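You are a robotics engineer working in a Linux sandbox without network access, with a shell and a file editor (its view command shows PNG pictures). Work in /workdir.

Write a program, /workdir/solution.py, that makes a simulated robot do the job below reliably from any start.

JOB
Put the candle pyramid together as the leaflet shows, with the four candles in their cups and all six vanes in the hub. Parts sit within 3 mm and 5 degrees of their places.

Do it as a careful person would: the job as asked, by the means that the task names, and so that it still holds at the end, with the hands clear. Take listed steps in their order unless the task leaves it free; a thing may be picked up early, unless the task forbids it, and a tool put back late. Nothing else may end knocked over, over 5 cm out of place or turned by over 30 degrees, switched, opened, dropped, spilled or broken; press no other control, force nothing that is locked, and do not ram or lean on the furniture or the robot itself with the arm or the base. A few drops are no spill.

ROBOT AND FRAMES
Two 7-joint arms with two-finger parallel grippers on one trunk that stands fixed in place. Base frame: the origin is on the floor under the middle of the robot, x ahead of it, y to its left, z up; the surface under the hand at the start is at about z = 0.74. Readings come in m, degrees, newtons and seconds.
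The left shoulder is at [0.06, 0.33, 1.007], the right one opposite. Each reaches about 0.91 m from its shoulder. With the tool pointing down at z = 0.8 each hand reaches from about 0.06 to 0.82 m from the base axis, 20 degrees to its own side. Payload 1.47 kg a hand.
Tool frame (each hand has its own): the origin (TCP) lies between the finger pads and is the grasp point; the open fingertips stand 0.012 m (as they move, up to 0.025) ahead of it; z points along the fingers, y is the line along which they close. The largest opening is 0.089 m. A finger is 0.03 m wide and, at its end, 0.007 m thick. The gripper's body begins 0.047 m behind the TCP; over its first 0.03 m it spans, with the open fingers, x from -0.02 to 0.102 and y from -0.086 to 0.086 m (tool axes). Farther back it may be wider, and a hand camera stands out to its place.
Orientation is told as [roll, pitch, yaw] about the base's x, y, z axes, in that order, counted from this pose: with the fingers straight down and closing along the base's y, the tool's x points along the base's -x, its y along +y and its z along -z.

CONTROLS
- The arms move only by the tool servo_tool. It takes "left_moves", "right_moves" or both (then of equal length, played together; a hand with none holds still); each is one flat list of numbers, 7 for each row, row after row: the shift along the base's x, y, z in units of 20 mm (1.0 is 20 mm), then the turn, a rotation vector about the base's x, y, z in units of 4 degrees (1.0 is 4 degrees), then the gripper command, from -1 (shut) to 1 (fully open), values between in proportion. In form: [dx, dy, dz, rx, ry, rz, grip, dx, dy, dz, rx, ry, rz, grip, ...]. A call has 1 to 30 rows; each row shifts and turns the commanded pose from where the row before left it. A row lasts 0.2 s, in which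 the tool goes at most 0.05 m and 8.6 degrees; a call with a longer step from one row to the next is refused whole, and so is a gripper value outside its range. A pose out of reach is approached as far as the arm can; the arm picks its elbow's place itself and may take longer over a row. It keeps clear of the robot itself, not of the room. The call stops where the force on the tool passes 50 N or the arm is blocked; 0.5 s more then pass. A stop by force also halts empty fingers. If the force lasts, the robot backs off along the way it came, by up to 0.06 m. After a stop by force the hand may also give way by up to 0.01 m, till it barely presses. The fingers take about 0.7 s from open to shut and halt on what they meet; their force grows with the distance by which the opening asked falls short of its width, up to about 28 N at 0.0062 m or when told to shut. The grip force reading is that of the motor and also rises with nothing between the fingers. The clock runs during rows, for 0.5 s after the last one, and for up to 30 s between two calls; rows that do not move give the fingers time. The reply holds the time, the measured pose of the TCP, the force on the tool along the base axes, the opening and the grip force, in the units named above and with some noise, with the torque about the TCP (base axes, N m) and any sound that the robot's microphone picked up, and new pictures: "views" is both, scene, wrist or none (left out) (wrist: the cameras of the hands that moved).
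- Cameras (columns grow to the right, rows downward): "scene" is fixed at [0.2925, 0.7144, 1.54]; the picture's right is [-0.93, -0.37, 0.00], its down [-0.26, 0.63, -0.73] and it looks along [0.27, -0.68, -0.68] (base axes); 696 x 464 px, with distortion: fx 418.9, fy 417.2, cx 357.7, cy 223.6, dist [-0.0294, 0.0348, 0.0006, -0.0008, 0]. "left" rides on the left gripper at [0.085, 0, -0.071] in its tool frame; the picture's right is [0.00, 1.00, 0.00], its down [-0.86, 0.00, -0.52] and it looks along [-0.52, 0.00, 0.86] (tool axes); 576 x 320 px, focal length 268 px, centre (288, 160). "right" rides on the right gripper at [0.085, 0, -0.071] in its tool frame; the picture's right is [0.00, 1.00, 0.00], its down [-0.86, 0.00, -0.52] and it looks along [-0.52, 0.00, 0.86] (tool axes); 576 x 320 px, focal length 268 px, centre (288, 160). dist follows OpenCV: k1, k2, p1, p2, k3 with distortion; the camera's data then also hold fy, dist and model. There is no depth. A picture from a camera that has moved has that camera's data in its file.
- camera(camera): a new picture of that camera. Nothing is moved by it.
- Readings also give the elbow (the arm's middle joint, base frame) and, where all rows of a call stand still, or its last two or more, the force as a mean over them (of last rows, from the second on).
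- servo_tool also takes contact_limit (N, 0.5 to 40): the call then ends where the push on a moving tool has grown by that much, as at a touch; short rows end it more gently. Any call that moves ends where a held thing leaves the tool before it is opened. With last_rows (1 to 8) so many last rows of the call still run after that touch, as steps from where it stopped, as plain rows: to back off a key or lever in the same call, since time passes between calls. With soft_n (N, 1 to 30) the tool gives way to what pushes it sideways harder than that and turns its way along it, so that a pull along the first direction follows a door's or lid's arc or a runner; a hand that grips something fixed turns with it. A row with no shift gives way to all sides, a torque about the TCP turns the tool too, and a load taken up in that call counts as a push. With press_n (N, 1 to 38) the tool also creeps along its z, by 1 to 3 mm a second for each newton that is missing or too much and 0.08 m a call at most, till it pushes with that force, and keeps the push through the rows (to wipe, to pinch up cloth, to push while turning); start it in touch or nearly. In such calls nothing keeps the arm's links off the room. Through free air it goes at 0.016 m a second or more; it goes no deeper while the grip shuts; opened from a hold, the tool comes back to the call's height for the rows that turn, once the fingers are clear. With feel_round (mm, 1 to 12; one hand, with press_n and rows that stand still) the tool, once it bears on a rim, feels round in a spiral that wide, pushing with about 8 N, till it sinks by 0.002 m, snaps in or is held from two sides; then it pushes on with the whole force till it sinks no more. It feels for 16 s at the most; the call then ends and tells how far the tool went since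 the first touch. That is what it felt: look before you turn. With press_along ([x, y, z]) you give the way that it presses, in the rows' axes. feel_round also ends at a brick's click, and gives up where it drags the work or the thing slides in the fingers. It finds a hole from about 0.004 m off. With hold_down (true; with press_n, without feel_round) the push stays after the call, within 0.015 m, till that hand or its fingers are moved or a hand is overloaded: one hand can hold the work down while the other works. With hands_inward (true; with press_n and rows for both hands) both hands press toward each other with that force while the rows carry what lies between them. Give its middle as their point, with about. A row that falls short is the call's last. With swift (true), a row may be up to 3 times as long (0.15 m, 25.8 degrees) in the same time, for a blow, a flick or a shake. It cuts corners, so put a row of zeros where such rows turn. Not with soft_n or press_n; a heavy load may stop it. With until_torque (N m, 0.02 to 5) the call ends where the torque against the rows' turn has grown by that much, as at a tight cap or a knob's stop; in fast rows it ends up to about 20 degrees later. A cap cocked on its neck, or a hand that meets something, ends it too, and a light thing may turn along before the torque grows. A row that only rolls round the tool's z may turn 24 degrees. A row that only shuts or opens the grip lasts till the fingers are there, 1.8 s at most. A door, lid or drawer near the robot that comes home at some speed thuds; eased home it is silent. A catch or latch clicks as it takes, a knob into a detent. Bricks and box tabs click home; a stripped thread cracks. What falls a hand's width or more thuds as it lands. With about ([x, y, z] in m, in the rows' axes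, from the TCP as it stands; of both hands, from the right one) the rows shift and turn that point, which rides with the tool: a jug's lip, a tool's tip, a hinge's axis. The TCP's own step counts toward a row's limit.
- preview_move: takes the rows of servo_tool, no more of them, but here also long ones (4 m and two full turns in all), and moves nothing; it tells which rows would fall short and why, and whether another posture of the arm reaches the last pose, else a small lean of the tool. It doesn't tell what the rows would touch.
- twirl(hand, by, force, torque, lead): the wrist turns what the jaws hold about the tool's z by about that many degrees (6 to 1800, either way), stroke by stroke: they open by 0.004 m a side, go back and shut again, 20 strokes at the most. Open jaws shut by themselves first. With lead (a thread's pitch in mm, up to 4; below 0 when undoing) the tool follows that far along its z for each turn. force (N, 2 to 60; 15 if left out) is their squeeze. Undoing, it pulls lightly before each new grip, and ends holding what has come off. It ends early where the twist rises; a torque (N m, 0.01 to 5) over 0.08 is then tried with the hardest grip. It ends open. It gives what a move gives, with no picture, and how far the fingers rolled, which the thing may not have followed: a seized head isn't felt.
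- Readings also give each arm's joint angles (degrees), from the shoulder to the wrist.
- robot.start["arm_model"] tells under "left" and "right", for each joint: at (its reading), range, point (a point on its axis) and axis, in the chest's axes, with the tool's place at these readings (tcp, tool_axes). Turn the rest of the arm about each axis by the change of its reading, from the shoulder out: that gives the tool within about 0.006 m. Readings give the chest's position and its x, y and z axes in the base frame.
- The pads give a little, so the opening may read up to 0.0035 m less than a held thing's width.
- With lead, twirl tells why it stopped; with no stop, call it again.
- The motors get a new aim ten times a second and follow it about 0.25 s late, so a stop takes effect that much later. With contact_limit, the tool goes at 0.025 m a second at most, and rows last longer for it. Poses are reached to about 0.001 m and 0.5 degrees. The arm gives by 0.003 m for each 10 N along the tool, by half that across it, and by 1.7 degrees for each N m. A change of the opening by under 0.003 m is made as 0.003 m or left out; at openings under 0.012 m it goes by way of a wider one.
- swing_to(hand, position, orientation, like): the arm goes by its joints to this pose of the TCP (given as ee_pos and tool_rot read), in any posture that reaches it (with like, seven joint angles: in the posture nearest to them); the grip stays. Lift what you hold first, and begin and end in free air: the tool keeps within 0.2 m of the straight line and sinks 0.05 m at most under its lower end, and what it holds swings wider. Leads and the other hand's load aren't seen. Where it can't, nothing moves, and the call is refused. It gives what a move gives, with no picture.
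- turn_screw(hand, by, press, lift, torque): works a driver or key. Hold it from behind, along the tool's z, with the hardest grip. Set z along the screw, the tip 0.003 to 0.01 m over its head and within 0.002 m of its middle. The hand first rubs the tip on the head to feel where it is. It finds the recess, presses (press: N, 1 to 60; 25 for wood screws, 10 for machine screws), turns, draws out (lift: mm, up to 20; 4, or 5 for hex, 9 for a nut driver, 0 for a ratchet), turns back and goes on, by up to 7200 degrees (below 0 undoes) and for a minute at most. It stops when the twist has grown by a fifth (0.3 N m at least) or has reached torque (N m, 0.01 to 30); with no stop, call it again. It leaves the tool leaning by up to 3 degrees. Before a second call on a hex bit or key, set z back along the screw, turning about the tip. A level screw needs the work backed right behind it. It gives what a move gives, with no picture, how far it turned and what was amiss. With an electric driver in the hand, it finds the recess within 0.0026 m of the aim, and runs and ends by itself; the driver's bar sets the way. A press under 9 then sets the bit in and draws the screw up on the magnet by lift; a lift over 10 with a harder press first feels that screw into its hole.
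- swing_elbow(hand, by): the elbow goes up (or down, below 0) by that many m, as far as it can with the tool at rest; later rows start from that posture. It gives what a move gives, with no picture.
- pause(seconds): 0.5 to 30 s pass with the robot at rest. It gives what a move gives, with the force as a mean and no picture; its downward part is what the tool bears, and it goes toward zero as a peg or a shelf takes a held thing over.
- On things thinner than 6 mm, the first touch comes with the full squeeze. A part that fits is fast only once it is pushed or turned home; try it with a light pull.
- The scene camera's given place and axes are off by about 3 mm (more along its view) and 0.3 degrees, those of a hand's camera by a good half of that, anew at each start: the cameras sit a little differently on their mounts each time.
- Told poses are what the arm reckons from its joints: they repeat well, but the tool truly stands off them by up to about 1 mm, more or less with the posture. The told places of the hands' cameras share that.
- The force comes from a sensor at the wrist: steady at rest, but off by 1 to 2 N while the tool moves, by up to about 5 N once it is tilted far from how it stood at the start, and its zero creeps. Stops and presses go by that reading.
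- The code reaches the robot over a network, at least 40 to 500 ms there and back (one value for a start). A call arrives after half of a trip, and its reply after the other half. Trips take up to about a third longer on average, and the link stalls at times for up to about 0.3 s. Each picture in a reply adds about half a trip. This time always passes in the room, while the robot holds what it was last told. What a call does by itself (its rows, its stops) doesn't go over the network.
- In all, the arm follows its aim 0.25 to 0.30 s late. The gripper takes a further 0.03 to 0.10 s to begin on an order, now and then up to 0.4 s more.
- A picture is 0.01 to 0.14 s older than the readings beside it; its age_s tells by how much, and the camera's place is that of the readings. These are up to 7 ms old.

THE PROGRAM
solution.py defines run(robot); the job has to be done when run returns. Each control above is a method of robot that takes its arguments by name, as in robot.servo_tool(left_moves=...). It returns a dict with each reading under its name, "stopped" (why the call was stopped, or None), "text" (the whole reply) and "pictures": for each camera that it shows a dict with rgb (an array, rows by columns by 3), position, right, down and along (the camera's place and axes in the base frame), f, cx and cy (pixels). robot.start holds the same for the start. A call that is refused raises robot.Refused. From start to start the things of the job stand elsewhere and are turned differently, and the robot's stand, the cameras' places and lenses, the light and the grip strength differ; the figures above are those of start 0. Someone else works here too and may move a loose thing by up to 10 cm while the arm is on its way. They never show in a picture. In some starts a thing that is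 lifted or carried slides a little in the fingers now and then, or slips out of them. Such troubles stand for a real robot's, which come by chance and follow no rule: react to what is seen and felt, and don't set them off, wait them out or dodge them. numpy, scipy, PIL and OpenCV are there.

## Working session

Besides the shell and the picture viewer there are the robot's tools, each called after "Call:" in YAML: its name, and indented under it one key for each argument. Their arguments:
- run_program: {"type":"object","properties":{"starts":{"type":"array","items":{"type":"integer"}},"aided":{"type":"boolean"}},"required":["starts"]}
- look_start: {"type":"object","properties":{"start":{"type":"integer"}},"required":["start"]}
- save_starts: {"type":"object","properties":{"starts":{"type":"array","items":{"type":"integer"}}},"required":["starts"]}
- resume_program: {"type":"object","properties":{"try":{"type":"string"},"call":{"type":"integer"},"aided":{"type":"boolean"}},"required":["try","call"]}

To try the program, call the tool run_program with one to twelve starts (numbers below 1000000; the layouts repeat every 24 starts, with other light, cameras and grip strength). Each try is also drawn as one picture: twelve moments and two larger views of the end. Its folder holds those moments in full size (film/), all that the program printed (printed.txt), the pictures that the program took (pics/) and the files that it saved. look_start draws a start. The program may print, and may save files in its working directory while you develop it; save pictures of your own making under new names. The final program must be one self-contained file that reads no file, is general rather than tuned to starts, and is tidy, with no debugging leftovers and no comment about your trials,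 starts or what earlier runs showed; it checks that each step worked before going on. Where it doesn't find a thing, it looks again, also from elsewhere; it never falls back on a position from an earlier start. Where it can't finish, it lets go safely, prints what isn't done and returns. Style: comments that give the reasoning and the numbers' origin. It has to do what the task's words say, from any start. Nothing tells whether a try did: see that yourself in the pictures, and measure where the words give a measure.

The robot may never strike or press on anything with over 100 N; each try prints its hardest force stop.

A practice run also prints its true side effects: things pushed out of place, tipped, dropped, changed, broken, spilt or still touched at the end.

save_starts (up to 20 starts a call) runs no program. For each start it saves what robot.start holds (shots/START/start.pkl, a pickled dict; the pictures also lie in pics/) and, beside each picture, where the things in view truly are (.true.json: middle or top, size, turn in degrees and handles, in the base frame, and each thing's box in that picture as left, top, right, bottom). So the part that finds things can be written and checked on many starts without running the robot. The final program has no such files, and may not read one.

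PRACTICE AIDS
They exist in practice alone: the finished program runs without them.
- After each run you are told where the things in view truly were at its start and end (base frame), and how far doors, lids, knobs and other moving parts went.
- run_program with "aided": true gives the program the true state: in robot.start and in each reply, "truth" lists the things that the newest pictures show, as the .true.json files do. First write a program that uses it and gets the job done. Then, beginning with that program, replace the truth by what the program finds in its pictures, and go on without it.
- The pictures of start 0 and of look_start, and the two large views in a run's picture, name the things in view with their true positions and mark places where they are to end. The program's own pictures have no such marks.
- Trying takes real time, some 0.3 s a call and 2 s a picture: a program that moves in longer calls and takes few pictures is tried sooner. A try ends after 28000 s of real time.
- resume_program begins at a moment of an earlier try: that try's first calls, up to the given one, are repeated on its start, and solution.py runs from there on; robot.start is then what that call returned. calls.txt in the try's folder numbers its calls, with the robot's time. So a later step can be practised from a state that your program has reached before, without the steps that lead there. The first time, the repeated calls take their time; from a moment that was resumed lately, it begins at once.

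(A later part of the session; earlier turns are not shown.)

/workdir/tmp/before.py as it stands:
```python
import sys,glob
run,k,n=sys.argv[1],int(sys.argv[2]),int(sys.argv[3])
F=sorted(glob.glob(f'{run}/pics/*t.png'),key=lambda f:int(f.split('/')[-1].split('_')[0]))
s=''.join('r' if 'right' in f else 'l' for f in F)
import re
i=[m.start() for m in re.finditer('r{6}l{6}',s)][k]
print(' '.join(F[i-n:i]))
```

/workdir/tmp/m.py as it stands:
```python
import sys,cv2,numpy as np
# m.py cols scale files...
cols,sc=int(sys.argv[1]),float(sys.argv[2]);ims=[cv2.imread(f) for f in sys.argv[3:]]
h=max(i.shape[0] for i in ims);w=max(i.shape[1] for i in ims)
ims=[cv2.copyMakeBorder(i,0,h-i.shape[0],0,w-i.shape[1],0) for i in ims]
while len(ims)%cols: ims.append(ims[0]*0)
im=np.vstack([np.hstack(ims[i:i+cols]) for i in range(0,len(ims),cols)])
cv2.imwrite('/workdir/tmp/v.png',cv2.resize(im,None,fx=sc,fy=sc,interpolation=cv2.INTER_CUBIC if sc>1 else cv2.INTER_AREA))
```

View /workdir/tmp/v_top.png

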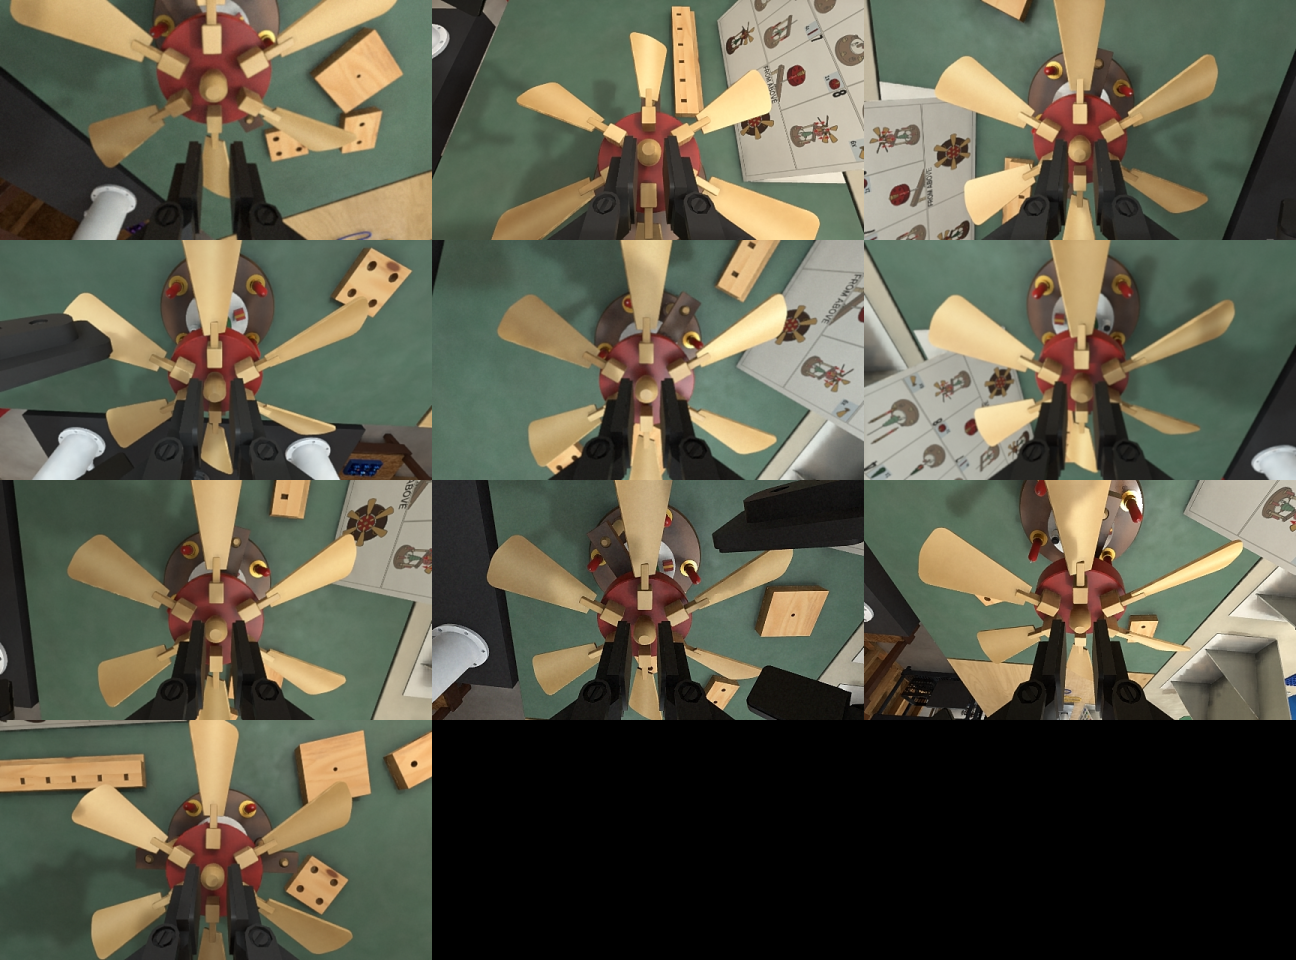

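View /workdir/tmp/v_end.png

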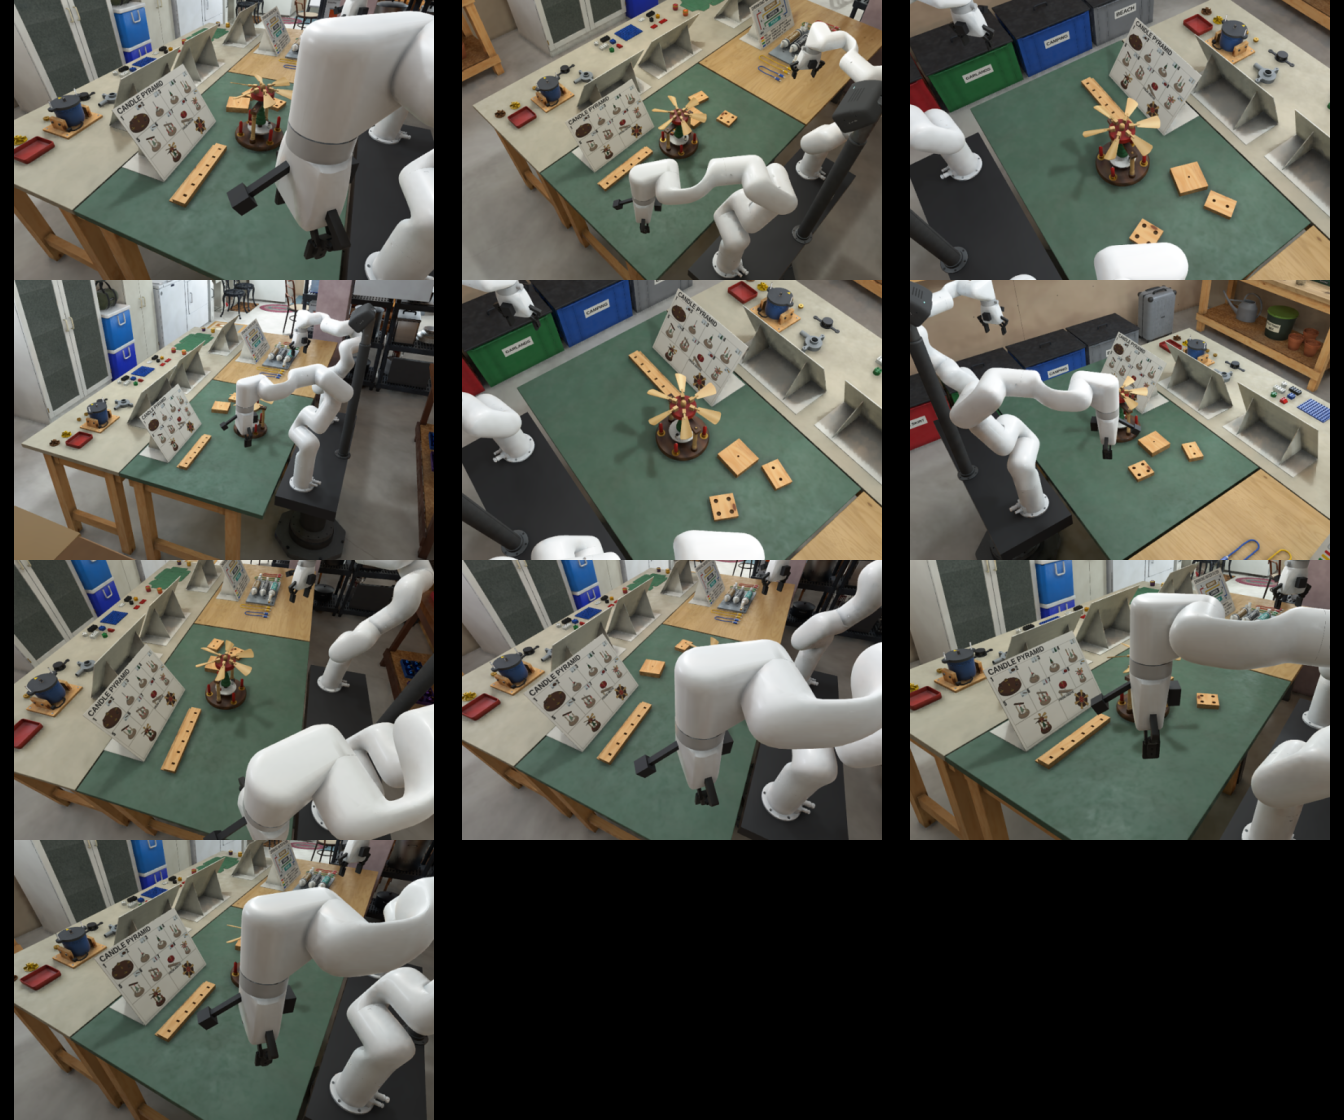

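```bash
cd /workdir && for r in runs/048_*; do echo "== $r"; cat $r/printed.txt | head -12; done; python3 tmp/m.py 4 0.58 $(python3 tmp/before.py runs/048_start7004 1 12); python3 tmp/before.py runs/048_start7004 1 12; echo ---; grep -n "dbg\|#D\|checkpoint\|truth\|open(\|imwrite\|np.save\|pickle" solution.py; python3 -m pyflakes solution.py 2>&1 | head
```

```text
== runs/048_start7000
Setback: the vane has rolled over where it was laid down.
The candle pyramid is put together.
== runs/048_start7001
Setback: the bar has slipped out of the left hand.
Setback: the hub has slipped out of the left hand.
Setback: the vane has rolled over where it was laid down.
Setback: the vane has slipped out of the left hand.
The candle pyramid is put together.
== runs/048_start7002
Setback: the vane has rolled over where it was laid down.
The candle pyramid is put together.
== runs/048_start7003
The candle pyramid is put together.
== runs/048_start7004
Setback: the pillar hasn't stayed in its seat.
The candle pyramid is put together.
== runs/048_start7005
Setback: the vane has rolled over where it was laid down.
Setback: the vane has rolled over where it was laid down.
The candle pyramid is put together.
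== runs/048_start7006
Setback: the vane has rolled over where it was laid down.
Setback: the vane has rolled over where it was laid down.
The candle pyramid is put together.
== runs/048_start7007
The candle pyramid is put together.
== runs/048_start7017
Setback: the vane has rolled over where it was laid down.
The candle pyramid is put together.
== runs/048_start7020
Setback: the vane has rolled over where it was laid down.
The candle pyramid is put together.
runs/048_start7004/pics/157_left.png runs/048_start7004/pics/166_right.png runs/048_start7004/pics/182_right.png runs/048_start7004/pics/183_left.png runs/048_start7004/pics/185_right.png runs/048_start7004/pics/186_left.png runs/048_start7004/pics/191_right.png runs/048_start7004/pics/192_left.png runs/048_start7004/pics/196_right.png runs/048_start7004/pics/197_left.png runs/048_start7004/pics/200_right.png runs/048_start7004/pics/201_left.png
---
python3.13: No module named pyflakes
```

View /workdir/tmp/v.png

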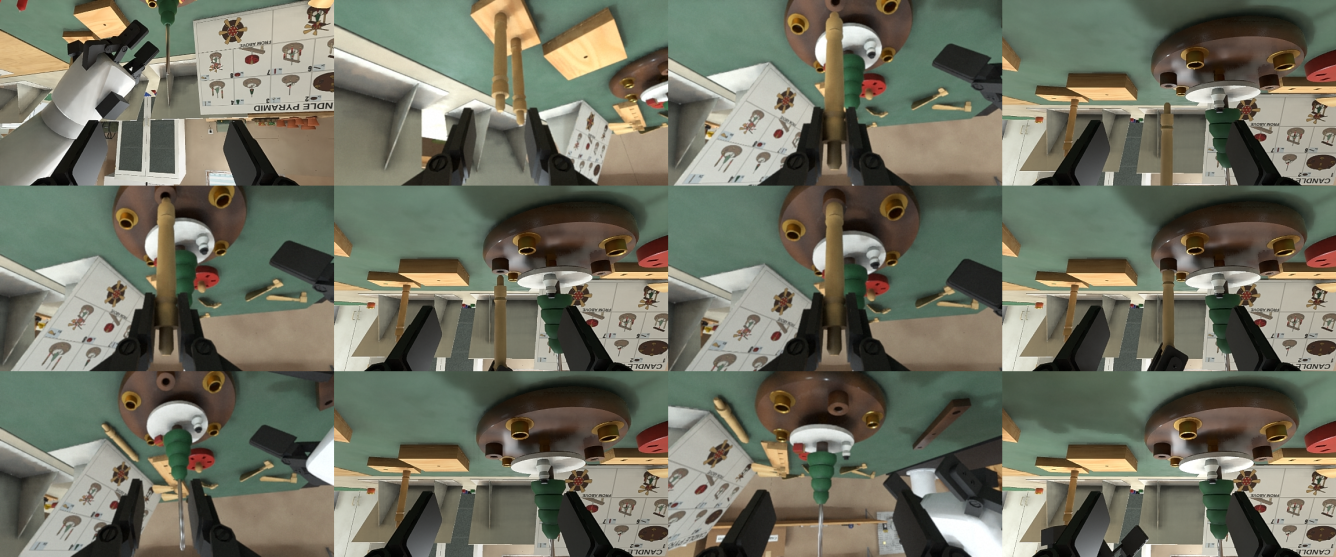

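```bash
cd /workdir && sed -n 184,202p runs/048_start7004/calls.txt | cut -c1-260; echo; cat dev/chat.py; ls dev src; grep -n "def set_upright" -A48 solution.py
```

```text
184 315.6 s camera
185 315.9 s preview_move
186 318.0 s servo_tool
187 318.2 s camera
188 318.5 s preview_move
189 321.3 s servo_tool
190 321.5 s camera
191 321.9 s preview_move
192 324.0 s servo_tool
193 324.2 s camera
194 324.5 s preview_move
195 326.6 s servo_tool
196 326.8 s camera
197 327.1 s preview_move
198 330.8 s servo_tool
199 332.3 s swing_elbow
200 333.7 s servo_tool
201 333.9 s preview_move
202 336.6 s servo_tool

import numpy as np, time, collections
def tr(r):
    t=r.get('truth'); t=(t['things'] if isinstance(t,dict) else t) or []
    b=[x for x in t if x['name']=='pyramid base'][0]
    p=min([x for x in t if x['name']=='pillar'],key=lambda x:np.linalg.norm(np.array(x['centre'])-b['centre']))
    return b,p
def run(robot):
    r=robot.start
    G=lambda w: round(2*w/0.0888-1,5)
    g=G(0.036)
    rnd=np.random.default_rng(SEED)
    home=np.array(r['right_ee_pos']); res=collections.defaultdict(list); log=open('log.txt','w')
    def row(d=(0,0,0),rv=(0,0,0),grip=-1): return [*(np.array(d)/0.02),*(np.array(rv)/4),grip]
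    def mv(rows,**k): return robot.servo_tool(right_moves=rows,**k)
    mv(row((0,0,-0.001))); r=mv(row(grip=G(0.022))*3)
    for k in range(N):
        b,p=tr(r)
        if p['centre'][2]<0.83 or p.get('tilt',0)>4: print('out',k);break
        goal=np.r_[np.array(p['centre'])[:2]+(0.0003,-0.0008),home[2]-0.0013]
        r=mv(row(goal-r['right_ee_pos'],grip=G(0.022))+row(grip=G(0.022))+row()*2)
        mode=MODES[k%len(MODES)]; dz,t,style=mode; a=rnd.uniform(0,6.28)
        rv=np.array([np.cos(a),np.sin(a),0])*t
        time.sleep(rnd.random()*0.2)
        r=mv(row((0,0,dz*0.001),rv)+row()*2,about=[0,0,-0.135]); b0,p0=tr(r); F=r['right_wrist_force']
        r=mv({'fast':row(grip=g)*2,'crack':row(grip=G(0.021))*3,'slow':sum([row(grip=G(w/1000))*2 for w in (14,17.5,21)],[])}[style]); b,p=tr(r)
        moved=int(round(1000*np.linalg.norm(np.subtract(b['centre'],b0['centre'])))); spin=int((p['yaw']-p0['yaw']+180)%360-180)
        print(mode,round(np.degrees(a)),p0['centre'][2],p0['tilt'],F,'->',moved,spin,p['centre'][2],p['tilt'],file=log,flush=True)
        res[mode].append((moved,spin))
        if moved>0 or abs(spin)>10: mv(row()*3)
        r=mv(row((0,0,0),-rv,grip=G(0.022))+row(grip=G(0.022)),about=[0,0,-0.135])
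    for m,v in res.items(): print(m,len(v),[x for x in v if x[0]>1 or abs(x[1])>10])
SEED=3;N=240
MODES=[(dz,t,"fast") for dz in (0,1.5) for t in (0,0.3,0.6)]
dev:
alarm.py
awk.py
chat.py
collect.py
drop.py
elbow.py
hooks.py
offset.py
probe.py
stop.py
stop1.py

src:
a_geometry.py
b_parts.py
c_vision.py
d_search.py
e_motion.py
f_plan.py
g_look.py
h_work.py
2311:    def set_upright(self):
2312-        """A pillar that is let go with a lean of over half a degree may rock itself out of its socket.
2313-        The pictures tell the lean to about 0.2 degrees."""
2314-        for _ in range(3):
2315-            stance = inverse(self.seat.pose) @ self.part.pose
2316-            if tilt(stance) < 0.2:
2317-                break
2318-            upright = self.seat.pose @ frame(stance[:3, 3]) @ turn("z", heading(stance))
2319-            self.rig.straight(self.arm, upright @ inverse(self.arm.hold))
2320-            self.measure()
2321-
2322-    def put_in(self):
2323-        """Tells whether the part is in; if not, it is over the seat again."""
2324-        self.measure(search=True)
2325-        if gap(self.arm.tool, self.tool_at(self.seat.depth + HOVER)) > 0.015:
2326-            return False  # the seat has moved, or the part has slid: plan the way anew
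2327-        self.rig.failures.append((self.arm, self.tool_at(0)))  # until it has proved good
2328-        for limit in (4.0, 6.0, 8.0):  # newtons; a part that is a little off needs a push to slide down the chamfer
2329-            if not self.line_up():
2330-                break
2331-            if self.lower(limit) and self.looks_in():
2332-                if self.part.kind == "pillar":
2333-                    self.set_upright()
2334-                self.rig.failures.pop()
2335-                return True
2336-            self.draw_out(0.005)
2337-        self.draw_out(HOVER)
2338-        return False
2339-
2340-    def draw_out(self, over_mouth):
2341-        rise = self.seat.depth + over_mouth - (inverse(self.seat.pose) @ self.part.pose)[2, 3]
2342-        self.rig.straight(self.arm, frame(self.seat.pose[:3, 2] * rise) @ self.arm.tool, 0.006)
2343-
2344-    def retreat(self):
2345-        """Go back along the seat's axis to the height that the hand came from, whatever has become
2346-        of the part. Any other way out would drag the pyramid along."""
2347-        axis = self.seat.pose[:3, 2]
2348-        rise = max((self.entry - self.arm.tool)[:3, 3] @ axis, 0)
2349-        self.rig.straight(self.arm, frame(axis * rise) @ self.arm.tool, 0.006)
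2350-
2351-    def stays(self):
2352-        views = [self.rig.snap(eye) for eye in self.eyes]
2353-        self.part.pose = self.seat.pose
2354-        if self.part.kind in ("hub", "vane"):
2355-            find_rotor(self.rig, views)
2356-        support = refit(self.rig, views, [self.part] + self.marks, reach=8)[self.part]
2357-        return (support is None or support > CLEARLY_SHOWN) and sits(self.part, self.seat)
2358-
2359-    def leave(self):
```

```bash
cd /workdir && sed -n 2255,2310p solution.py; sed -n 2359,2400p solution.py
cat > dev/r1.py <<'E'
import numpy as np
def tr(r):
    t=r.get('truth'); t=(t['things'] if isinstance(t,dict) else t) or []
    b=[x for x in t if x['name']=='pyramid base'][0]
    p=min([x for x in t if x['name']=='pillar'],key=lambda x:np.linalg.norm(np.array(x['centre'])-b['centre']))
    return b,p
def run(robot):
    r=robot.start
    print(r.get('right_ee_pos'),r.get('right_tool_rot'),r.get('right_wrist_force'),r.get('right_gripper_width'))
    try: print(tr(r))
    except Exception as e: print(e)
    r=robot.pause(seconds=0.5)
    print(r['text'][:900]); print(tr(r))
E
cp dev/r1.py solution.py
```

```text
        stations = [arm.tool, *glide(arm.tool, home, step=0.02), *glide(home, backed_off(home), step=0.025)]
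        self.eyes = [arm] + [watcher] * watch(rig, watcher, round_mouth, stations)

    def tool_at(self, height):
        return way_in(self.rig, self.part, self.seat, height) @ inverse(self.arm.hold)

    def measure(self, search=False):
        views = [self.rig.snap(eye) for eye in self.eyes]
        if search and self.part.kind == "vane":
            find_rotor(self.rig, views)
        support = check_hold(self.rig, self.arm, views, self.marks)
        for mark in self.marks:
            rest_is_there = any((support[under] or 0) > CLEARLY_SHOWN for under in carriers(mark)[1:])
            if rest_is_there and clearly_gone(self.rig, views, mark, support[mark]):
                forget(self.rig, mark)
                raise Trouble(f"a {mark.kind} has left its seat")
        carrier = self.seat.carrier
        if support[carrier] is not None and support[carrier] < CLEARLY_SHOWN:
            raise Trouble(f"the {carrier.kind} isn't where it was")

    def line_up(self):
        """Come to 5 mm over the mouth, and look again until that changes little. Tells whether it got there."""
        for degrees in (1, 1, 2, 3):
            self.rig.straight(self.arm, self.tool_at(self.seat.depth + 0.005), 0.006)
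            self.measure()
            error = as_step(inverse(self.part.pose) @ way_in(self.rig, self.part, self.seat, self.seat.depth + 0.005))
            if np.linalg.norm(error[:2]) < 0.002 and np.linalg.norm(error[3:]) < np.radians(degrees):
                return True
        return False

    def lower(self, limit):
        """Feel the way down, in rows of 1 mm where a touch is likely: at the mouth, at the bar's
        tenons and at the bottom. The arm lands less exactly when it also turns, so it doesn't.
        Tells whether the part came right down; one that misses stops on the rim, 10 mm or more too high."""
        likely = [self.seat.depth - MM, 0.0] + [(PILLAR_TENON - 2) * MM] * (self.part.kind == "bar")
        heights = [self.seat.depth + 0.004]
        while heights[-1] > -0.003:
            heights.append(heights[-1] - (MM if min(abs(heights[-1] - height) for height in likely) < 0.0055 else 0.003))
        offsets = [(way_in(self.rig, self.part, self.seat, height) - self.part.pose)[:3, 3] for height in heights]
        unloaded = self.arm.force[2]
        self.rig.feel(self.arm, offsets, limit)
        came_down = gap(self.part.pose, self.seat.pose) < 0.005
        # The hand eases off till under 1 N is left, so that nothing springs back when it opens.
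        for _ in range(4):
            self.rig.feel(self.arm, [UP * 0.4 * MM, UP * 0.8 * MM])
            if self.arm.force[2] < unloaded + 1:
                break
        return came_down

    def looks_in(self):
        """Seat and fingers hide most of the part by now, so the pictures overrule
        the touch only if they clearly show that it isn't there."""
        views = [self.rig.snap(eye) for eye in self.eyes]
        support = refit(self.rig, views, [self.part] + self.marks, reach=8)
        return not clearly_gone(self.rig, views, self.part, support[self.part])

    def leave(self):
        """Let go, and see that the part stays; in doubt, look from elsewhere too."""
        if self.part.kind == "vane":
            self.seat.local = self.seat.local @ DROOP
        self.part.seat = self.seat
        let_go(self.rig, self.arm, self.arm.grip.release)
        if not self.stays():
            watch(self.rig, self.arm, carry(self.seat.pose, self.part.shape.surface[0][:120]), [self.rig.other(self.arm).tool])
            if not self.stays():
                self.part.seat = None
                raise Trouble(f"the {self.part.kind} hasn't stayed in its seat")


def seat_part(rig, arm):
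    for _ in range(3):
        seating = Seating(rig, arm)
        try:
            went_in = seating.put_in()
        except Trouble:
            seating.retreat()
            raise
        if went_in:
            return seating.leave()
    raise Trouble(f"the {arm.held.kind} wouldn't go into its seat")


def carry_out(rig, parts, plans_for):
    plan = take_up(rig, parts, plans_for)
    attempt = rig.failures[-1]
    if plan.stop is not None:
        check_hold(rig, plan.arm, [rig.snap(plan.arm)])
        lay_down(rig, plan.arm, plan.stop[None])
    else:
        seat_part(rig, pass_on(rig, plan.arm, plan.second) if plan.second else plan.arm)
    rig.failures = [failure for failure in rig.failures if failure is not attempt]


# ---------------------------------------------------------------------------
# The job.
# ---------------------------------------------------------------------------

def missing(rig):
```

Call:
resume_program:
  try: "048_start7004"
  call: 193
  aided: true

```text
start 7004: the program ran to its end; ended at 326 s after 1 calls; force stops 0; side effects: none; picture: runs/049_start7004/film.png
truly, at the start (base frame, m): pyramid base middle [0.594, -0.01, 0.764], turned -92.0 degrees; turntable middle [0.699, -0.223, 0.854], turned -90.0 degrees; wooden fir tree middle [0.491, -0.171, 0.777], turned -179.0 degrees; pillar middle [0.772, -0.336, 0.825], turned -103.0 degrees; pillar middle [0.761, -0.385, 0.825], turned -103.0 degrees; bridge bar middle [0.363, -0.026, 0.747], turned 114.0 degrees; candle middle [0.522, -0.302, 0.781], turned -119.0 degrees; candle middle [0.562, -0.325, 0.781], turned -119.0 degrees; candle middle [0.5, -0.343, 0.781], turned -119.0 degrees; candle middle [0.54, -0.365, 0.781], turned -119.0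 degrees; vane hub middle [0.58, 0.175, 0.765], turned 173.0 degrees; vane middle [0.723, 0.425, 0.763], turned 0.0 degrees; vane middle [0.57, 0.372, 0.753], turned -65.0 degrees; vane middle [0.723, 0.321, 0.763], turned 0.0 degrees; vane middle [0.64, 0.54, 0.753], turned 4.0 degrees; vane middle [0.416, 0.302, 0.753], turned 33.0 degrees
truly, at the end (base frame, m): pyramid base middle [0.594, -0.019, 0.764], turned -94.0 degrees; turntable middle [0.594, -0.02, 0.872], turned -69.0 degrees; wooden fir tree middle [0.594, -0.019, 0.855], turned -151.0 degrees; pillar middle [0.772, -0.336, 0.825], turned -103.0 degrees; pillar middle [0.749, 0.049, 0.749], turned 0.0 degrees; bridge bar middle [0.363, -0.026, 0.747], turned 114.0 degrees; candle middle [0.522, -0.302, 0.781], turned -119.0 degrees; candle middle [0.562, -0.325, 0.781], turned -119.0 degrees; candle middle [0.5, -0.343, 0.781], turned -119.0 degrees; candle middle [0.54, -0.365, 0.781], turned -119.0 degrees; vane hub middle [0.58, 0.175, 0.765], turned 173.0 degrees; vane middle [0.723, 0.425, 0.763], turned 0.0 degrees; vane middle [0.57, 0.372, 0.753], turned -65.0 degrees; vane middle [0.723, 0.321, 0.763], turned 0.0 degrees; vane middle [0.64, 0.54, 0.753], turned 4.0 degrees; vane middle [0.416, 0.302, 0.753], turned 33.0 degrees
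[0.5841, -0.0676, 1.0855] [0.3, 19.0, -159.8] [0.0, 0.1, 0.0] 0.0887
({'name': 'pyramid base', 'centre': [0.594, -0.019, 0.764], 'size': [0.21, 0.21, 0.047], 'yaw': -94.0, 'tilt': 0, 'foot_top_z': [0.74, 0.787]}, {'name': 'pillar', 'centre': [0.749, 0.049, 0.749], 'size': [0.018, 0.018, 0.159], 'yaw': 0.0, 'tilt': 90, 'foot_top_z': [0.736, 0.762]})
time: 325.5
left_ee_pos: [0.3103, 0.5301, 1.0966]
left_tool_rot: [0.1, -0.2, -140.2]
left_wrist_force: [0.0, 0.3, -0.1]
left_mean force: [0.03, 0.3, -0.1]
left_wrist_torque: [-0.07, 0.02, 0.0]
left_gripper_width: 0.0887
left_finger_force: 0.1
left_joint angles: [-21.7, -31.0, -12.2, 123.4, -6.1, 87.2, 7.9]
left_elbow: [-0.0431, 0.3009, 1.285]
right_ee_pos: [0.5841, -0.0675, 1.0855]
right_tool_rot: [0.3, 19.0, -159.8]
right_wrist_force: [0.0, -0.3, 0.2]
right_mean force: [0.0, -0.18, -0.07]
right_wrist_torque: [0.04, 0.01, 0.01]
right_gripper_width: 0.0887
right_finger_force: 0.1
right_joint angles: [26.1, 6.1, 1.5, 96.4, -3.3, 58.7, 8.7]
right_elbow: [0.134, -0.292, 1.293]
chest position: [0.0, 0.0002, 1.007]
chest axes: [[1.0, 0.0, 0.0], [0.0, 1.0, 0.0], [0.0, 0.0, 1.0]]
({'name': 'pyramid base', 'centre': [0.594, -0.019, 0.764], 'size': [0.21, 0.21, 0.047], 'yaw': -94.0, 'tilt': 0, 'foot_top_z': [0.74, 0.787]}, {'name': 'pillar', 'centre': [0.749, 0.049, 0.749], 'size': [0.018, 0.018, 0.159], 'yaw': 0.0, 'tilt': 90, 'foot_top_z': [0.736, 0.762]})
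```

```bash
cd /workdir && sed -n 160,191p runs/048_start7004/calls.txt | tr '\n' ';'; grep -n "def let_go" -A22 tmp/final_048.py
```

```text
160 285.2 s servo_tool;161 285.3 s camera;162 285.6 s camera;163 287.3 s servo_tool;164 290.3 s servo_tool;165 290.7 s camera;166 291.0 s camera;167 291.5 s preview_move;168 294.0 s servo_tool;169 294.2 s camera;170 294.5 s camera;171 294.9 s preview_move;172 299.0 s servo_tool;173 299.2 s preview_move;174 299.4 s preview_move;175 306.1 s servo_tool;176 306.3 s preview_move;177 308.4 s servo_tool;178 309.8 s servo_tool;179 310.0 s preview_move;180 312.8 s servo_tool;181 313.0 s camera;182 313.3 s preview_move;183 315.4 s servo_tool;184 315.6 s camera;185 315.9 s preview_move;186 318.0 s servo_tool;187 318.2 s camera;188 318.5 s preview_move;189 321.3 s servo_tool;190 321.5 s camera;191 321.9 s preview_move;2101:def let_go(rig, arm, opening):
2102-    arm.held = None
2103-    rig.set_opening(arm, opening)
2104-    rig.straight(arm, backed_off(arm.tool), 0.008, slack=STAND_OFF / 2)
2105-
2106-
2107-def check_hold(rig, arm, views, others=()):
2108-    """Measure how the held part lies in the fingers, together with these other parts."""
2109-    part = arm.held
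2110-    support = refit(rig, views, [part, *others], reach=10)
2111-    if (support[part] or 0) < 0.6:
2112-        hold = arm.hold
2113-        find_in_hand(rig, arm, views)
2114-        slipped = refit(rig, views, [part, *others])
2115-        if (slipped[part] or 0) > (support[part] or 0) + 0.08:  # among so many guesses, one may fit a little better by chance
2116-            support = slipped
2117-        else:
2118-            arm.hold, part.pose = hold, arm.tool @ hold
2119-    if (support[part] or 0) < CLEARLY_SHOWN:
2120-        raise Trouble(f"the {part.kind} isn't in the fingers as it should be")
2121-    return support
2122-
2123-
```

Call:
resume_program:
  try: "048_start7004"
  call: 162
  aided: true

```text
start 7004: the program ran to its end; ended at 287 s after 1 calls; force stops 0; side effects: pyramid pillar1 is still touched; picture: runs/050_start7004/film.png
truly, at the start (base frame, m): pyramid base middle [0.594, -0.01, 0.764], turned -92.0 degrees; turntable middle [0.699, -0.223, 0.854], turned -90.0 degrees; wooden fir tree middle [0.491, -0.171, 0.777], turned -179.0 degrees; pillar middle [0.772, -0.336, 0.825], turned -103.0 degrees; pillar middle [0.761, -0.385, 0.825], turned -103.0 degrees; bridge bar middle [0.363, -0.026, 0.747], turned 114.0 degrees; candle middle [0.522, -0.302, 0.781], turned -119.0 degrees; candle middle [0.562, -0.325, 0.781], turned -119.0 degrees; candle middle [0.5, -0.343, 0.781], turned -119.0 degrees; candle middle [0.54, -0.365, 0.781], turned -119.0 degrees; vane hub middle [0.58, 0.175, 0.765], turned 173.0 degrees; vane middle [0.723, 0.425, 0.763], turned 0.0 degrees; vane middle [0.57, 0.372, 0.753], turned -65.0 degrees; vane middle [0.723, 0.321, 0.763], turned 0.0 degrees; vane middle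 [0.64, 0.54, 0.753], turned 4.0 degrees; vane middle [0.416, 0.302, 0.753], turned 33.0 degrees
truly, at the end (base frame, m): pyramid base middle [0.594, -0.01, 0.764], turned -92.0 degrees; turntable middle [0.594, -0.01, 0.872], turned -67.0 degrees; wooden fir tree middle [0.594, -0.01, 0.855], turned -160.0 degrees; pillar middle [0.772, -0.336, 0.825], turned -103.0 degrees; pillar middle [0.591, -0.087, 0.845], turned -78.0 degrees; candle middle [0.522, -0.302, 0.781], turned -119.0 degrees; candle middle [0.562, -0.325, 0.781], turned -119.0 degrees; candle middle [0.5, -0.343, 0.781], turned -119.0 degrees; candle middle [0.54, -0.365, 0.781], turned -119.0 degrees; vane hub middle [0.58, 0.175, 0.765], turned 173.0 degrees; vane middle [0.723, 0.425, 0.763], turned 0.0 degrees; vane middle [0.57, 0.372, 0.753], turned -65.0 degrees; vane middle [0.723, 0.321, 0.763], turned 0.0 degrees; vane middle [0.64, 0.54, 0.753], turned 4.0 degrees; vane middle [0.416, 0.302, 0.753], turned 33.0 degrees; vane middle [0.321, 0.4, 0.748], turned 0.0 degrees
[0.5902, -0.0899, 0.9099] [0.4, -29.4, 72.0] [0.4, 0.0, 0.5] 0.0177
({'name': 'pyramid base', 'centre': [0.594, -0.01, 0.764], 'size': [0.21, 0.21, 0.047], 'yaw': -92.0, 'tilt': 0, 'foot_top_z': [0.74, 0.787]}, {'name': 'pillar', 'centre': [0.591, -0.087, 0.845], 'size': [0.018, 0.018, 0.159], 'yaw': -78.0, 'tilt': 0, 'foot_top_z': [0.765, 0.924]})
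time: 286.9
left_ee_pos: [0.4787, -0.0873, 0.8602]
left_tool_rot: [-0.3, -44.0, 0.3]
left_wrist_force: [0.2, 0.5, -0.1]
left_mean force: [0.07, 0.44, -0.1]
left_wrist_torque: [-0.1, 0.03, -0.08]
left_gripper_width: 0.0887
left_finger_force: 0.1
left_joint angles: [30.8, 22.6, 24.1, 117.0, -80.5, 42.1, -64.7]
left_elbow: [0.1839, 0.2309, 1.259]
right_ee_pos: [0.5902, -0.0899, 0.9099]
right_tool_rot: [0.4, -29.4, 72.0]
right_wrist_force: [0.2, -0.2, 0.5]
right_mean force: [0.21, -0.12, 0.33]
right_wrist_torque: [0.05, 0.01, -0.01]
right_gripper_width: 0.0177
right_finger_force: 27.6
right_joint angles: [14.5, 15.2, 4.0, 114.0, 37.4, 39.0, 99.0]
right_elbow: [0.182, -0.294, 1.276]
chest position: [0.0, 0.0002, 1.007]
chest axes: [[1.0, 0.0, 0.0], [0.0, 1.0, 0.0], [0.0, 0.0, 1.0]]
({'name': 'pyramid base', 'centre': [0.594, -0.01, 0.764], 'size': [0.21, 0.21, 0.047], 'yaw': -92.0, 'tilt': 0, 'foot_top_z': [0.74, 0.787]}, {'name': 'pillar', 'centre': [0.591, -0.087, 0.845], 'size': [0.018, 0.018, 0.159], 'yaw': -78.0, 'tilt': 0, 'foot_top_z': [0.765, 0.924]})
```

Call:
resume_program:
  try: "048_start7004"
  call: 163
  aided: true

```text
start 7004: the program ran to its end; ended at 289 s after 1 calls; force stops 0; side effects: none; picture: runs/051_start7004/film.png
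truly, at the start (base frame, m): pyramid base middle [0.594, -0.01, 0.764], turned -92.0 degrees; turntable middle [0.699, -0.223, 0.854], turned -90.0 degrees; wooden fir tree middle [0.491, -0.171, 0.777], turned -179.0 degrees; pillar middle [0.772, -0.336, 0.825], turned -103.0 degrees; pillar middle [0.761, -0.385, 0.825], turned -103.0 degrees; bridge bar middle [0.363, -0.026, 0.747], turned 114.0 degrees; candle middle [0.522, -0.302, 0.781], turned -119.0 degrees; candle middle [0.562, -0.325, 0.781], turned -119.0 degrees; candle middle [0.5, -0.343, 0.781], turned -119.0 degrees; candle middle [0.54, -0.365, 0.781], turned -119.0 degrees; vane hub middle [0.58, 0.175, 0.765], turned 173.0 degrees; vane middle [0.723, 0.425, 0.763], turned 0.0 degrees; vane middle [0.57, 0.372, 0.753], turned -65.0 degrees; vane middle [0.723, 0.321, 0.763], turned 0.0 degrees; vane middle [0.64, 0.54, 0.753], turned 4.0 degrees; vane middle [0.416, 0.302, 0.753], turned 33.0 degrees
truly, at the end (base frame, m): pyramid base middle [0.594, -0.017, 0.764], turned -93.0 degrees; turntable middle [0.594, -0.017, 0.872], turned -71.0 degrees; wooden fir tree middle [0.595, -0.017, 0.855], turned -167.0 degrees; pillar middle [0.772, -0.336, 0.825], turned -103.0 degrees; pillar middle [0.59, -0.095, 0.845], turned -78.0 degrees; candle middle [0.522, -0.302, 0.781], turned -119.0 degrees; candle middle [0.562, -0.325, 0.781], turned -119.0 degrees; candle middle [0.5, -0.343, 0.781], turned -119.0 degrees; candle middle [0.54, -0.365, 0.781], turned -119.0 degrees; vane hub middle [0.58, 0.175, 0.765], turned 173.0 degrees; vane middle [0.723, 0.425, 0.763], turned 0.0 degrees; vane middle [0.57, 0.372, 0.753], turned -65.0 degrees; vane middle [0.723, 0.321, 0.763], turned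 0.0 degrees; vane middle [0.64, 0.54, 0.753], turned 4.0 degrees; vane middle [0.416, 0.302, 0.753], turned 33.0 degrees; vane middle [0.321, 0.4, 0.748], turned 0.0 degrees
[0.5901, -0.0899, 0.9099] [0.4, -29.4, 72.0] [0.1, -0.3, 0.1] 0.0355
({'name': 'pyramid base', 'centre': [0.593, -0.016, 0.764], 'size': [0.21, 0.21, 0.047], 'yaw': -93.0, 'tilt': 0, 'foot_top_z': [0.74, 0.787]}, {'name': 'pillar', 'centre': [0.593, -0.092, 0.845], 'size': [0.018, 0.018, 0.159], 'yaw': -82.0, 'tilt': 4, 'foot_top_z': [0.765, 0.925]})
time: 288.5
left_ee_pos: [0.4786, -0.0872, 0.8602]
left_tool_rot: [-0.3, -44.0, 0.3]
left_wrist_force: [0.0, 0.5, -0.1]
left_mean force: [0.06, 0.45, -0.08]
left_wrist_torque: [-0.1, 0.01, -0.08]
left_gripper_width: 0.0887
left_finger_force: 0.1
left_joint angles: [30.8, 22.6, 24.1, 117.0, -80.5, 42.1, -64.7]
left_elbow: [0.1841, 0.231, 1.259]
right_ee_pos: [0.5901, -0.0899, 0.9098]
right_tool_rot: [0.4, -29.4, 72.0]
right_wrist_force: [-0.1, -0.2, 0.2]
right_mean force: [0.01, -0.13, 0.22]
right_wrist_torque: [0.02, 0.01, -0.02]
right_gripper_width: 0.0355
right_finger_force: 0.1
right_joint angles: [14.5, 15.2, 4.0, 114.0, 37.4, 39.0, 99.0]
right_elbow: [0.182, -0.294, 1.276]
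chest position: [0.0, 0.0002, 1.007]
chest axes: [[1.0, 0.0, 0.0], [0.0, 1.0, 0.0], [0.0, 0.0, 1.0]]
({'name': 'pyramid base', 'centre': [0.594, -0.017, 0.764], 'size': [0.21, 0.21, 0.047], 'yaw': -93.0, 'tilt': 0, 'foot_top_z': [0.74, 0.787]}, {'name': 'pillar', 'centre': [0.59, -0.093, 0.845], 'size': [0.018, 0.018, 0.159], 'yaw': -78.0, 'tilt': 1, 'foot_top_z': [0.765, 0.924]})
```

```bash
cd /workdir && cp tmp/final_048.py solution.py; for f in $(ls runs/*/log.txt | tail -12); do if grep -q "fast\|crack\|slow" $f; then echo $f $(wc -l < $f); cat $(dirname $f)/printed.txt | cut -c1-200; fi; done; grep -n "def set_opening" -A32 solution.py; grep -n "def snap" -A16 solution.py; grep -n "^class View" -A50 solution.py
```

```text
1436:    def set_opening(self, arm, opening):
1437-        arm.grip_command = float(np.clip(2 * opening / FULL_OPENING - 1, -1, 1))
1438-        self.send(arm, [arm.tool] * 3)
1439-
1440-    def load_on(self, arm):
1441-        """The downward force on the tool, as a mean."""
1442-        self.note(self.robot.pause(seconds=0.8))
1443-        return -arm.force[2]
1444-
1445-    def unwind(self):
1446-        """The arms may start with the last joint near its stop: swing each to an easy posture."""
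1447-        for arm in self.arms:
1448-            # A swing may sink by 0.05 m, and the leaflet reaches to 0.27 m over the mat.
1449-            self.straight(arm, shift(z=max(0, TABLE + 0.38 - arm.tool[2, 3])) @ arm.tool, 0.03)
1450-        for arm in sorted(self.arms, key=lambda arm: -arm.side * arm.tool[1, 3]):
1451-            goal = shift(z=0.04) @ arm.rest
1452-            angles = Rotation.from_matrix(goal[:3, :3] @ READING_ZERO).as_euler("xyz", degrees=True)
1453-            self.note(self.robot.swing_to(hand=arm.name, position=goal[:3, 3].tolist(), orientation=angles.tolist(),
1454-                                          like=[-40, -35, 0, 125, 0, 90, 0]))
1455-
1456-    def snap(self, arm):
1457-        reply = self.robot.camera(camera=arm.name)
1458-        view = View(reply["pictures"][arm.name], arm, self.other(arm))
1459-        return view
1460-
1461-
1462-# ---------------------------------------------------------------------------
1463-# Planning: which hand takes a part, how, and which seat it goes to.
1464-# ---------------------------------------------------------------------------
1465-
1466-# The leaflet's steps in their order: what carries the part, its poses there, how far it slides in.
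1467-BAR_SEAT = SOCKET_TOP + PILLAR_LENGTH - 2 * PILLAR_TENON
1468-SHAFT_OVER_BAR = BASE_TOP + SHAFT_LENGTH - BAR_SEAT
1456:    def snap(self, arm):
1457-        reply = self.robot.camera(camera=arm.name)
1458-        view = View(reply["pictures"][arm.name], arm, self.other(arm))
1459-        return view
1460-
1461-
1462-# ---------------------------------------------------------------------------
1463-# Planning: which hand takes a part, how, and which seat it goes to.
1464-# ---------------------------------------------------------------------------
1465-
1466-# The leaflet's steps in their order: what carries the part, its poses there, how far it slides in.
1467-BAR_SEAT = SOCKET_TOP + PILLAR_LENGTH - 2 * PILLAR_TENON
1468-SHAFT_OVER_BAR = BASE_TOP + SHAFT_LENGTH - BAR_SEAT
1469-STEPS = {
1470-    "turntable": ("base", [shift(z=BASE_TOP * MM)], BEARING_TOP - BASE_TOP),
1471-    "tree": ("turntable", [shift(z=COLLAR_TOP * MM)], SHAFT_LENGTH - COLLAR_TOP),
1472-    "pillar": ("base", [frame(np.r_[at, SOCKET_TOP - PILLAR_TENON] * MM) for at in SOCKETS], PILLAR_TENON),
470:class View:
471-    """A hand camera's picture, with where the camera, its own fingers and the other hand stood."""
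472-
473-    def __init__(self, picture, arm, other):
474-        axes = np.column_stack([picture["right"], picture["down"], picture["along"]])
475-        self.told = frame(picture["position"], Rotation.from_matrix(axes).as_matrix())
476-        self.pose = self.told @ arm.mount
477-        self.arm, self.tool, self.opening = arm, arm.tool, arm.opening
478-        self.hands = arm.outline[:1] + other.outline
479-        self.focal = picture["f"]
480-        self.centre = np.array([picture["cx"], picture["cy"]]) - 0.5  # as an array index
481-        self.rgb = np.asarray(picture["rgb"])
482-        self.size = np.array(self.rgb.shape[1::-1])
483-
484-    @property
485-    def eye(self):
486-        return self.pose[:3, 3]
487-
488-    @property
489-    def projection(self):
490-        """The 3 x 4 matrix that takes points of the room to pixels."""
491-        return np.c_[self.focal * np.eye(3, 2), [*self.centre, 1]] @ inverse(self.pose)[:3]
492-
493-    def project(self, points):
494-        local = (points - self.eye) @ self.pose[:3, :3]
495-        return self.centre + self.focal * local[..., :2] / np.maximum(local[..., 2:], 1e-3)
496-
497-    def covers(self, pixels, border=2):
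498-        return np.all((pixels >= border) & (pixels <= self.size - 1 - border), axis=-1)
499-
500-    def onto(self, pixels, height):
501-        """Where the sight lines of these pixels meet the level plane at this height."""
502-        flat = (np.asarray(pixels, float) - self.centre) / self.focal
503-        sight = np.concatenate([flat, np.ones_like(flat[..., :1])], axis=-1) @ self.pose[:3, :3].T
504-        return self.eye + sight * (height - self.eye[2]) / np.minimum(sight[..., 2:], -1e-3)
505-
506-    def sees(self, points, blockers, fingers=True):
507-        """Which points lie in the picture with no (shape, pose) and no hand in front of them."""
508-        seen = self.covers(self.project(points))
509-        for shape, pose in self.hands[0 if fingers else 1:] + list(blockers):
510-            back = inverse(pose)
511-            seen[seen] = ~shape.hides(carry(back, points[seen]), carry(back, self.eye))
512-        return seen
513-
514-    def edges_of(self, shape, pose, blockers, fingers=True):
515-        """The shape's visible edge points and directions, in its own frame."""
516-        eye = carry(inverse(pose), self.eye)
517-        points, tangents = shape.contour(eye)
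518-        ends = points + (points - eye) * bool(shape.plain)  # on an outline, the sight line goes on past the body
519-        seen = ~shape.hides(ends, eye)
520-        seen[seen] = self.sees(carry(pose, points[seen]), blockers, fingers)
```

```bash
cd /workdir && ls runs | tr '\n' ' ' | cut -c1-1500; echo; grep -l "fast\|crack" runs/*/printed.txt | while read f; do echo $f; cut -c1-250 $f; done; sed -n 1,140p solution.py
```

```text
002_start1 004_start0 005_start1 006_start0 007_start0 008_start19 008_start3 008_start4 009_start0 009_start1 010_start0 010_start1 010_start10 010_start11 010_start2 010_start3 010_start4 010_start5 010_start6 010_start7 010_start8 010_start9 011_start12 011_start13 011_start14 011_start15 011_start16 011_start17 011_start18 011_start19 011_start20 011_start21 011_start22 011_start23 012_start11 013_start11 014_start11 015_start11 016_start11 017_start11 017_start23 018_start23 019_start1 019_start20 019_start23 020_start12 020_start13 020_start17 020_start2 020_start6 020_start9 021_start0 021_start10 021_start13 021_start17 021_start18 021_start8 022_start27 022_start28 022_start29 022_start31 022_start38 022_start39 023_start29 024_start28 025_start28 026_start28 027_start11 027_start16 027_start19 027_start21 027_start22 027_start38 028_start19 029_start1001 029_start1002 029_start1003 029_start1004 029_start1005 029_start1006 029_start1007 029_start1008 029_start1009 029_start1010 029_start1011 029_start1012 030_start1008 031_start48 031_start49 031_start50 031_start51 031_start52 031_start53 031_start54 031_start55 032_start2013 032_start2014 032_start2015 032_start2016 032_start2017 032_start2018 032_start2019 032_start2020 032_start2021 032_start2022 033_start2021 034_start2021 035_start56 035_start57 035_start58 035_start59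 035_start60 035_start61 036_start3000 036_start3001 036_start3002 036_start3003 036_start3004 036_start3005 036_start3006 036_start3007 036_sta

runs/039_start3003/printed.txt
out 24
(0, 0, 'fast') 3 []
(0, 0, 'crack') 3 []
(0, 1.2, 'fast') 3 [(2, 2), (3, 11)]
(0, 1.2, 'crack') 3 []
(1.5, 0, 'fast') 3 []
(1.5, 0, 'crack') 3 []
(1.5, 1.2, 'fast') 3 [(2, 0)]
(1.5, 1.2, 'crack') 3 [(3, 29)]
runs/040_start3003/printed.txt
out 192
(0, 0, 'fast') 32 []
(0, 0.3, 'fast') 32 []
(0, 0.6, 'fast') 32 []
(1.5, 0, 'fast') 32 []
(1.5, 0.3, 'fast') 32 []
(1.5, 0.6, 'fast') 32 [(10, -19)]
"""Put the candle pyramid together in the leaflet's order: onto the base go the turntable,
the tree, two pillars, the bar, four candles, the hub and six vanes.

Each part is known by its shape and colours. The hand cameras survey the mat, and the shapes are
fitted to the pictures. For each step a hand, a grip and a free way are planned; a part that lies
badly is handed over, or first laid down somewhere handier. The holes leave under a millimetre of
play, so the other hand watches from the side while a part is lined up, felt into its seat and let
go. After any setback the mat is surveyed anew, and the work goes on from what is there.
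"""
import contextlib
import functools
import itertools
from dataclasses import dataclass, replace
from typing import Callable, Sequence

import cv2
import numpy as np
from scipy import ndimage
from scipy.spatial import ConvexHull, KDTree
from scipy.spatial.distance import cdist
from scipy.spatial.transform import Rotation, Slerp

MM = 0.001
UP = np.array([0.0, 0.0, 1.0])
TABLE = 0.74  # height of the work mat, from the task


# ---------------------------------------------------------------------------
# Poses are 4 x 4 matrices in metres; angles are in degrees unless said otherwise.
# ---------------------------------------------------------------------------

def frame(position=(0, 0, 0), axes=None):
    pose = np.eye(4)
    pose[:3, 3] = position
    if axes is not None:
        pose[:3, :3] = axes
    return pose


def shift(x=0.0, y=0.0, z=0.0):
    return frame((x, y, z))


def turn(axis, degrees):
    i, j = {"x": (1, 2), "y": (2, 0), "z": (0, 1)}[axis]
    pose = np.eye(4)
    pose[i, i] = pose[j, j] = np.cos(np.radians(degrees))
    pose[j, i] = np.sin(np.radians(degrees))
    pose[i, j] = -pose[j, i]
    return pose


def inverse(pose):
    return np.linalg.inv(pose)  # a mere transpose would let rounding errors grow with each correction


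def carry(pose, points):
    """Points given in the frame `pose`, expressed in its parent frame."""
    return np.asarray(points) @ pose[:3, :3].T + pose[:3, 3]


def nudge(step):
    """The small motion for a six-vector: a shift and a rotation vector in radians."""
    return frame(step[:3], cv2.Rodrigues(np.array(step[3:], float))[0])


def as_step(pose):
    return np.r_[pose[:3, 3], Rotation.from_matrix(pose[:3, :3]).as_rotvec()]


def unit(vectors):
    return vectors / np.maximum(np.linalg.norm(vectors, axis=-1, keepdims=True), 1e-12)


def angle_between(a, b):
    return np.degrees(np.arccos(np.clip(np.sum(unit(a) * unit(b), axis=-1), -1, 1)))


def heading(pose):
    return np.degrees(np.arctan2(pose[1, 0], pose[0, 0]))


def tilt(pose):
    return angle_between(pose[:3, 2], UP)


def gap(a, b):
    return np.linalg.norm(a[:3, 3] - b[:3, 3])


def spread(shifts, turns):
    """Standard deviations of a pose in its own axes, from millimetres and degrees."""
    return np.r_[np.broadcast_to(shifts, 3) * MM, np.radians(np.broadcast_to(turns, 3))] + 1e-7


# ---------------------------------------------------------------------------
# Shapes: convex solids for sight lines and clearances, edges for fitting to pictures.
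# ---------------------------------------------------------------------------

BEVELS = unit(np.array([d for d in itertools.product((-1, 0, 1), repeat=3) if any(d)], float))


class Solid:
    """A convex body. The largest height over its planes is close to the distance from it."""

    def __init__(self, corners, colour):
        self.colour = colour
        hull = ConvexHull(corners)
        self.corners = corners[hull.vertices]
        self.facets, self.facet_normals = corners[hull.simplices], hull.equations[:, :3]
        # Bevel planes keep that height near the true distance beside edges and corners.
        normals = np.vstack([hull.equations[:, :3], BEVELS])
        self.normals = normals[np.unique(normals.round(3) + 0.0, axis=0, return_index=True)[1]]
        self.offsets = (self.corners @ self.normals.T).max(axis=0)
        self.low, self.high = corners.min(axis=0), corners.max(axis=0)

    def distance(self, points):
        return (points @ self.normals.T - self.offsets).max(axis=1)

    def blocks(self, points, eye):
        """Which sight lines from the points to the eye pass through the body."""
        inside_by = 0.12 * MM  # an edge on the surface must not be hidden by its own body
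        start = points @ self.normals.T - self.offsets + inside_by
        slope = (eye @ self.normals.T - self.offsets + inside_by) - start
        crossing = -start / np.where(np.abs(slope) < 1e-12, 1e-12, slope)
        enters = np.where(slope < -1e-12, crossing, 0.0).max(axis=1)
        leaves = np.where(slope < -1e-12, 1.0, crossing).min(axis=1)
        return enters < leaves


def strewn(solids, count, power=1.0):
    """Points on the solids' faces, and the outward normal at each. A power under 1 favours the small faces."""
    facets = np.vstack([solid.facets for solid in solids])
    areas = np.linalg.norm(np.cross(facets[:, 1] - facets[:, 0], facets[:, 2] - facets[:, 0]), axis=1)
    random = np.random.default_rng(0)
    chosen = random.choice(len(facets), count, p=areas ** power / np.sum(areas ** power))
    points = np.einsum("nk,nkd->nd", random.dirichlet([1, 1, 1], count), facets[chosen])
    return points, np.vstack([solid.facet_normals for solid in solids])[chosen]
```

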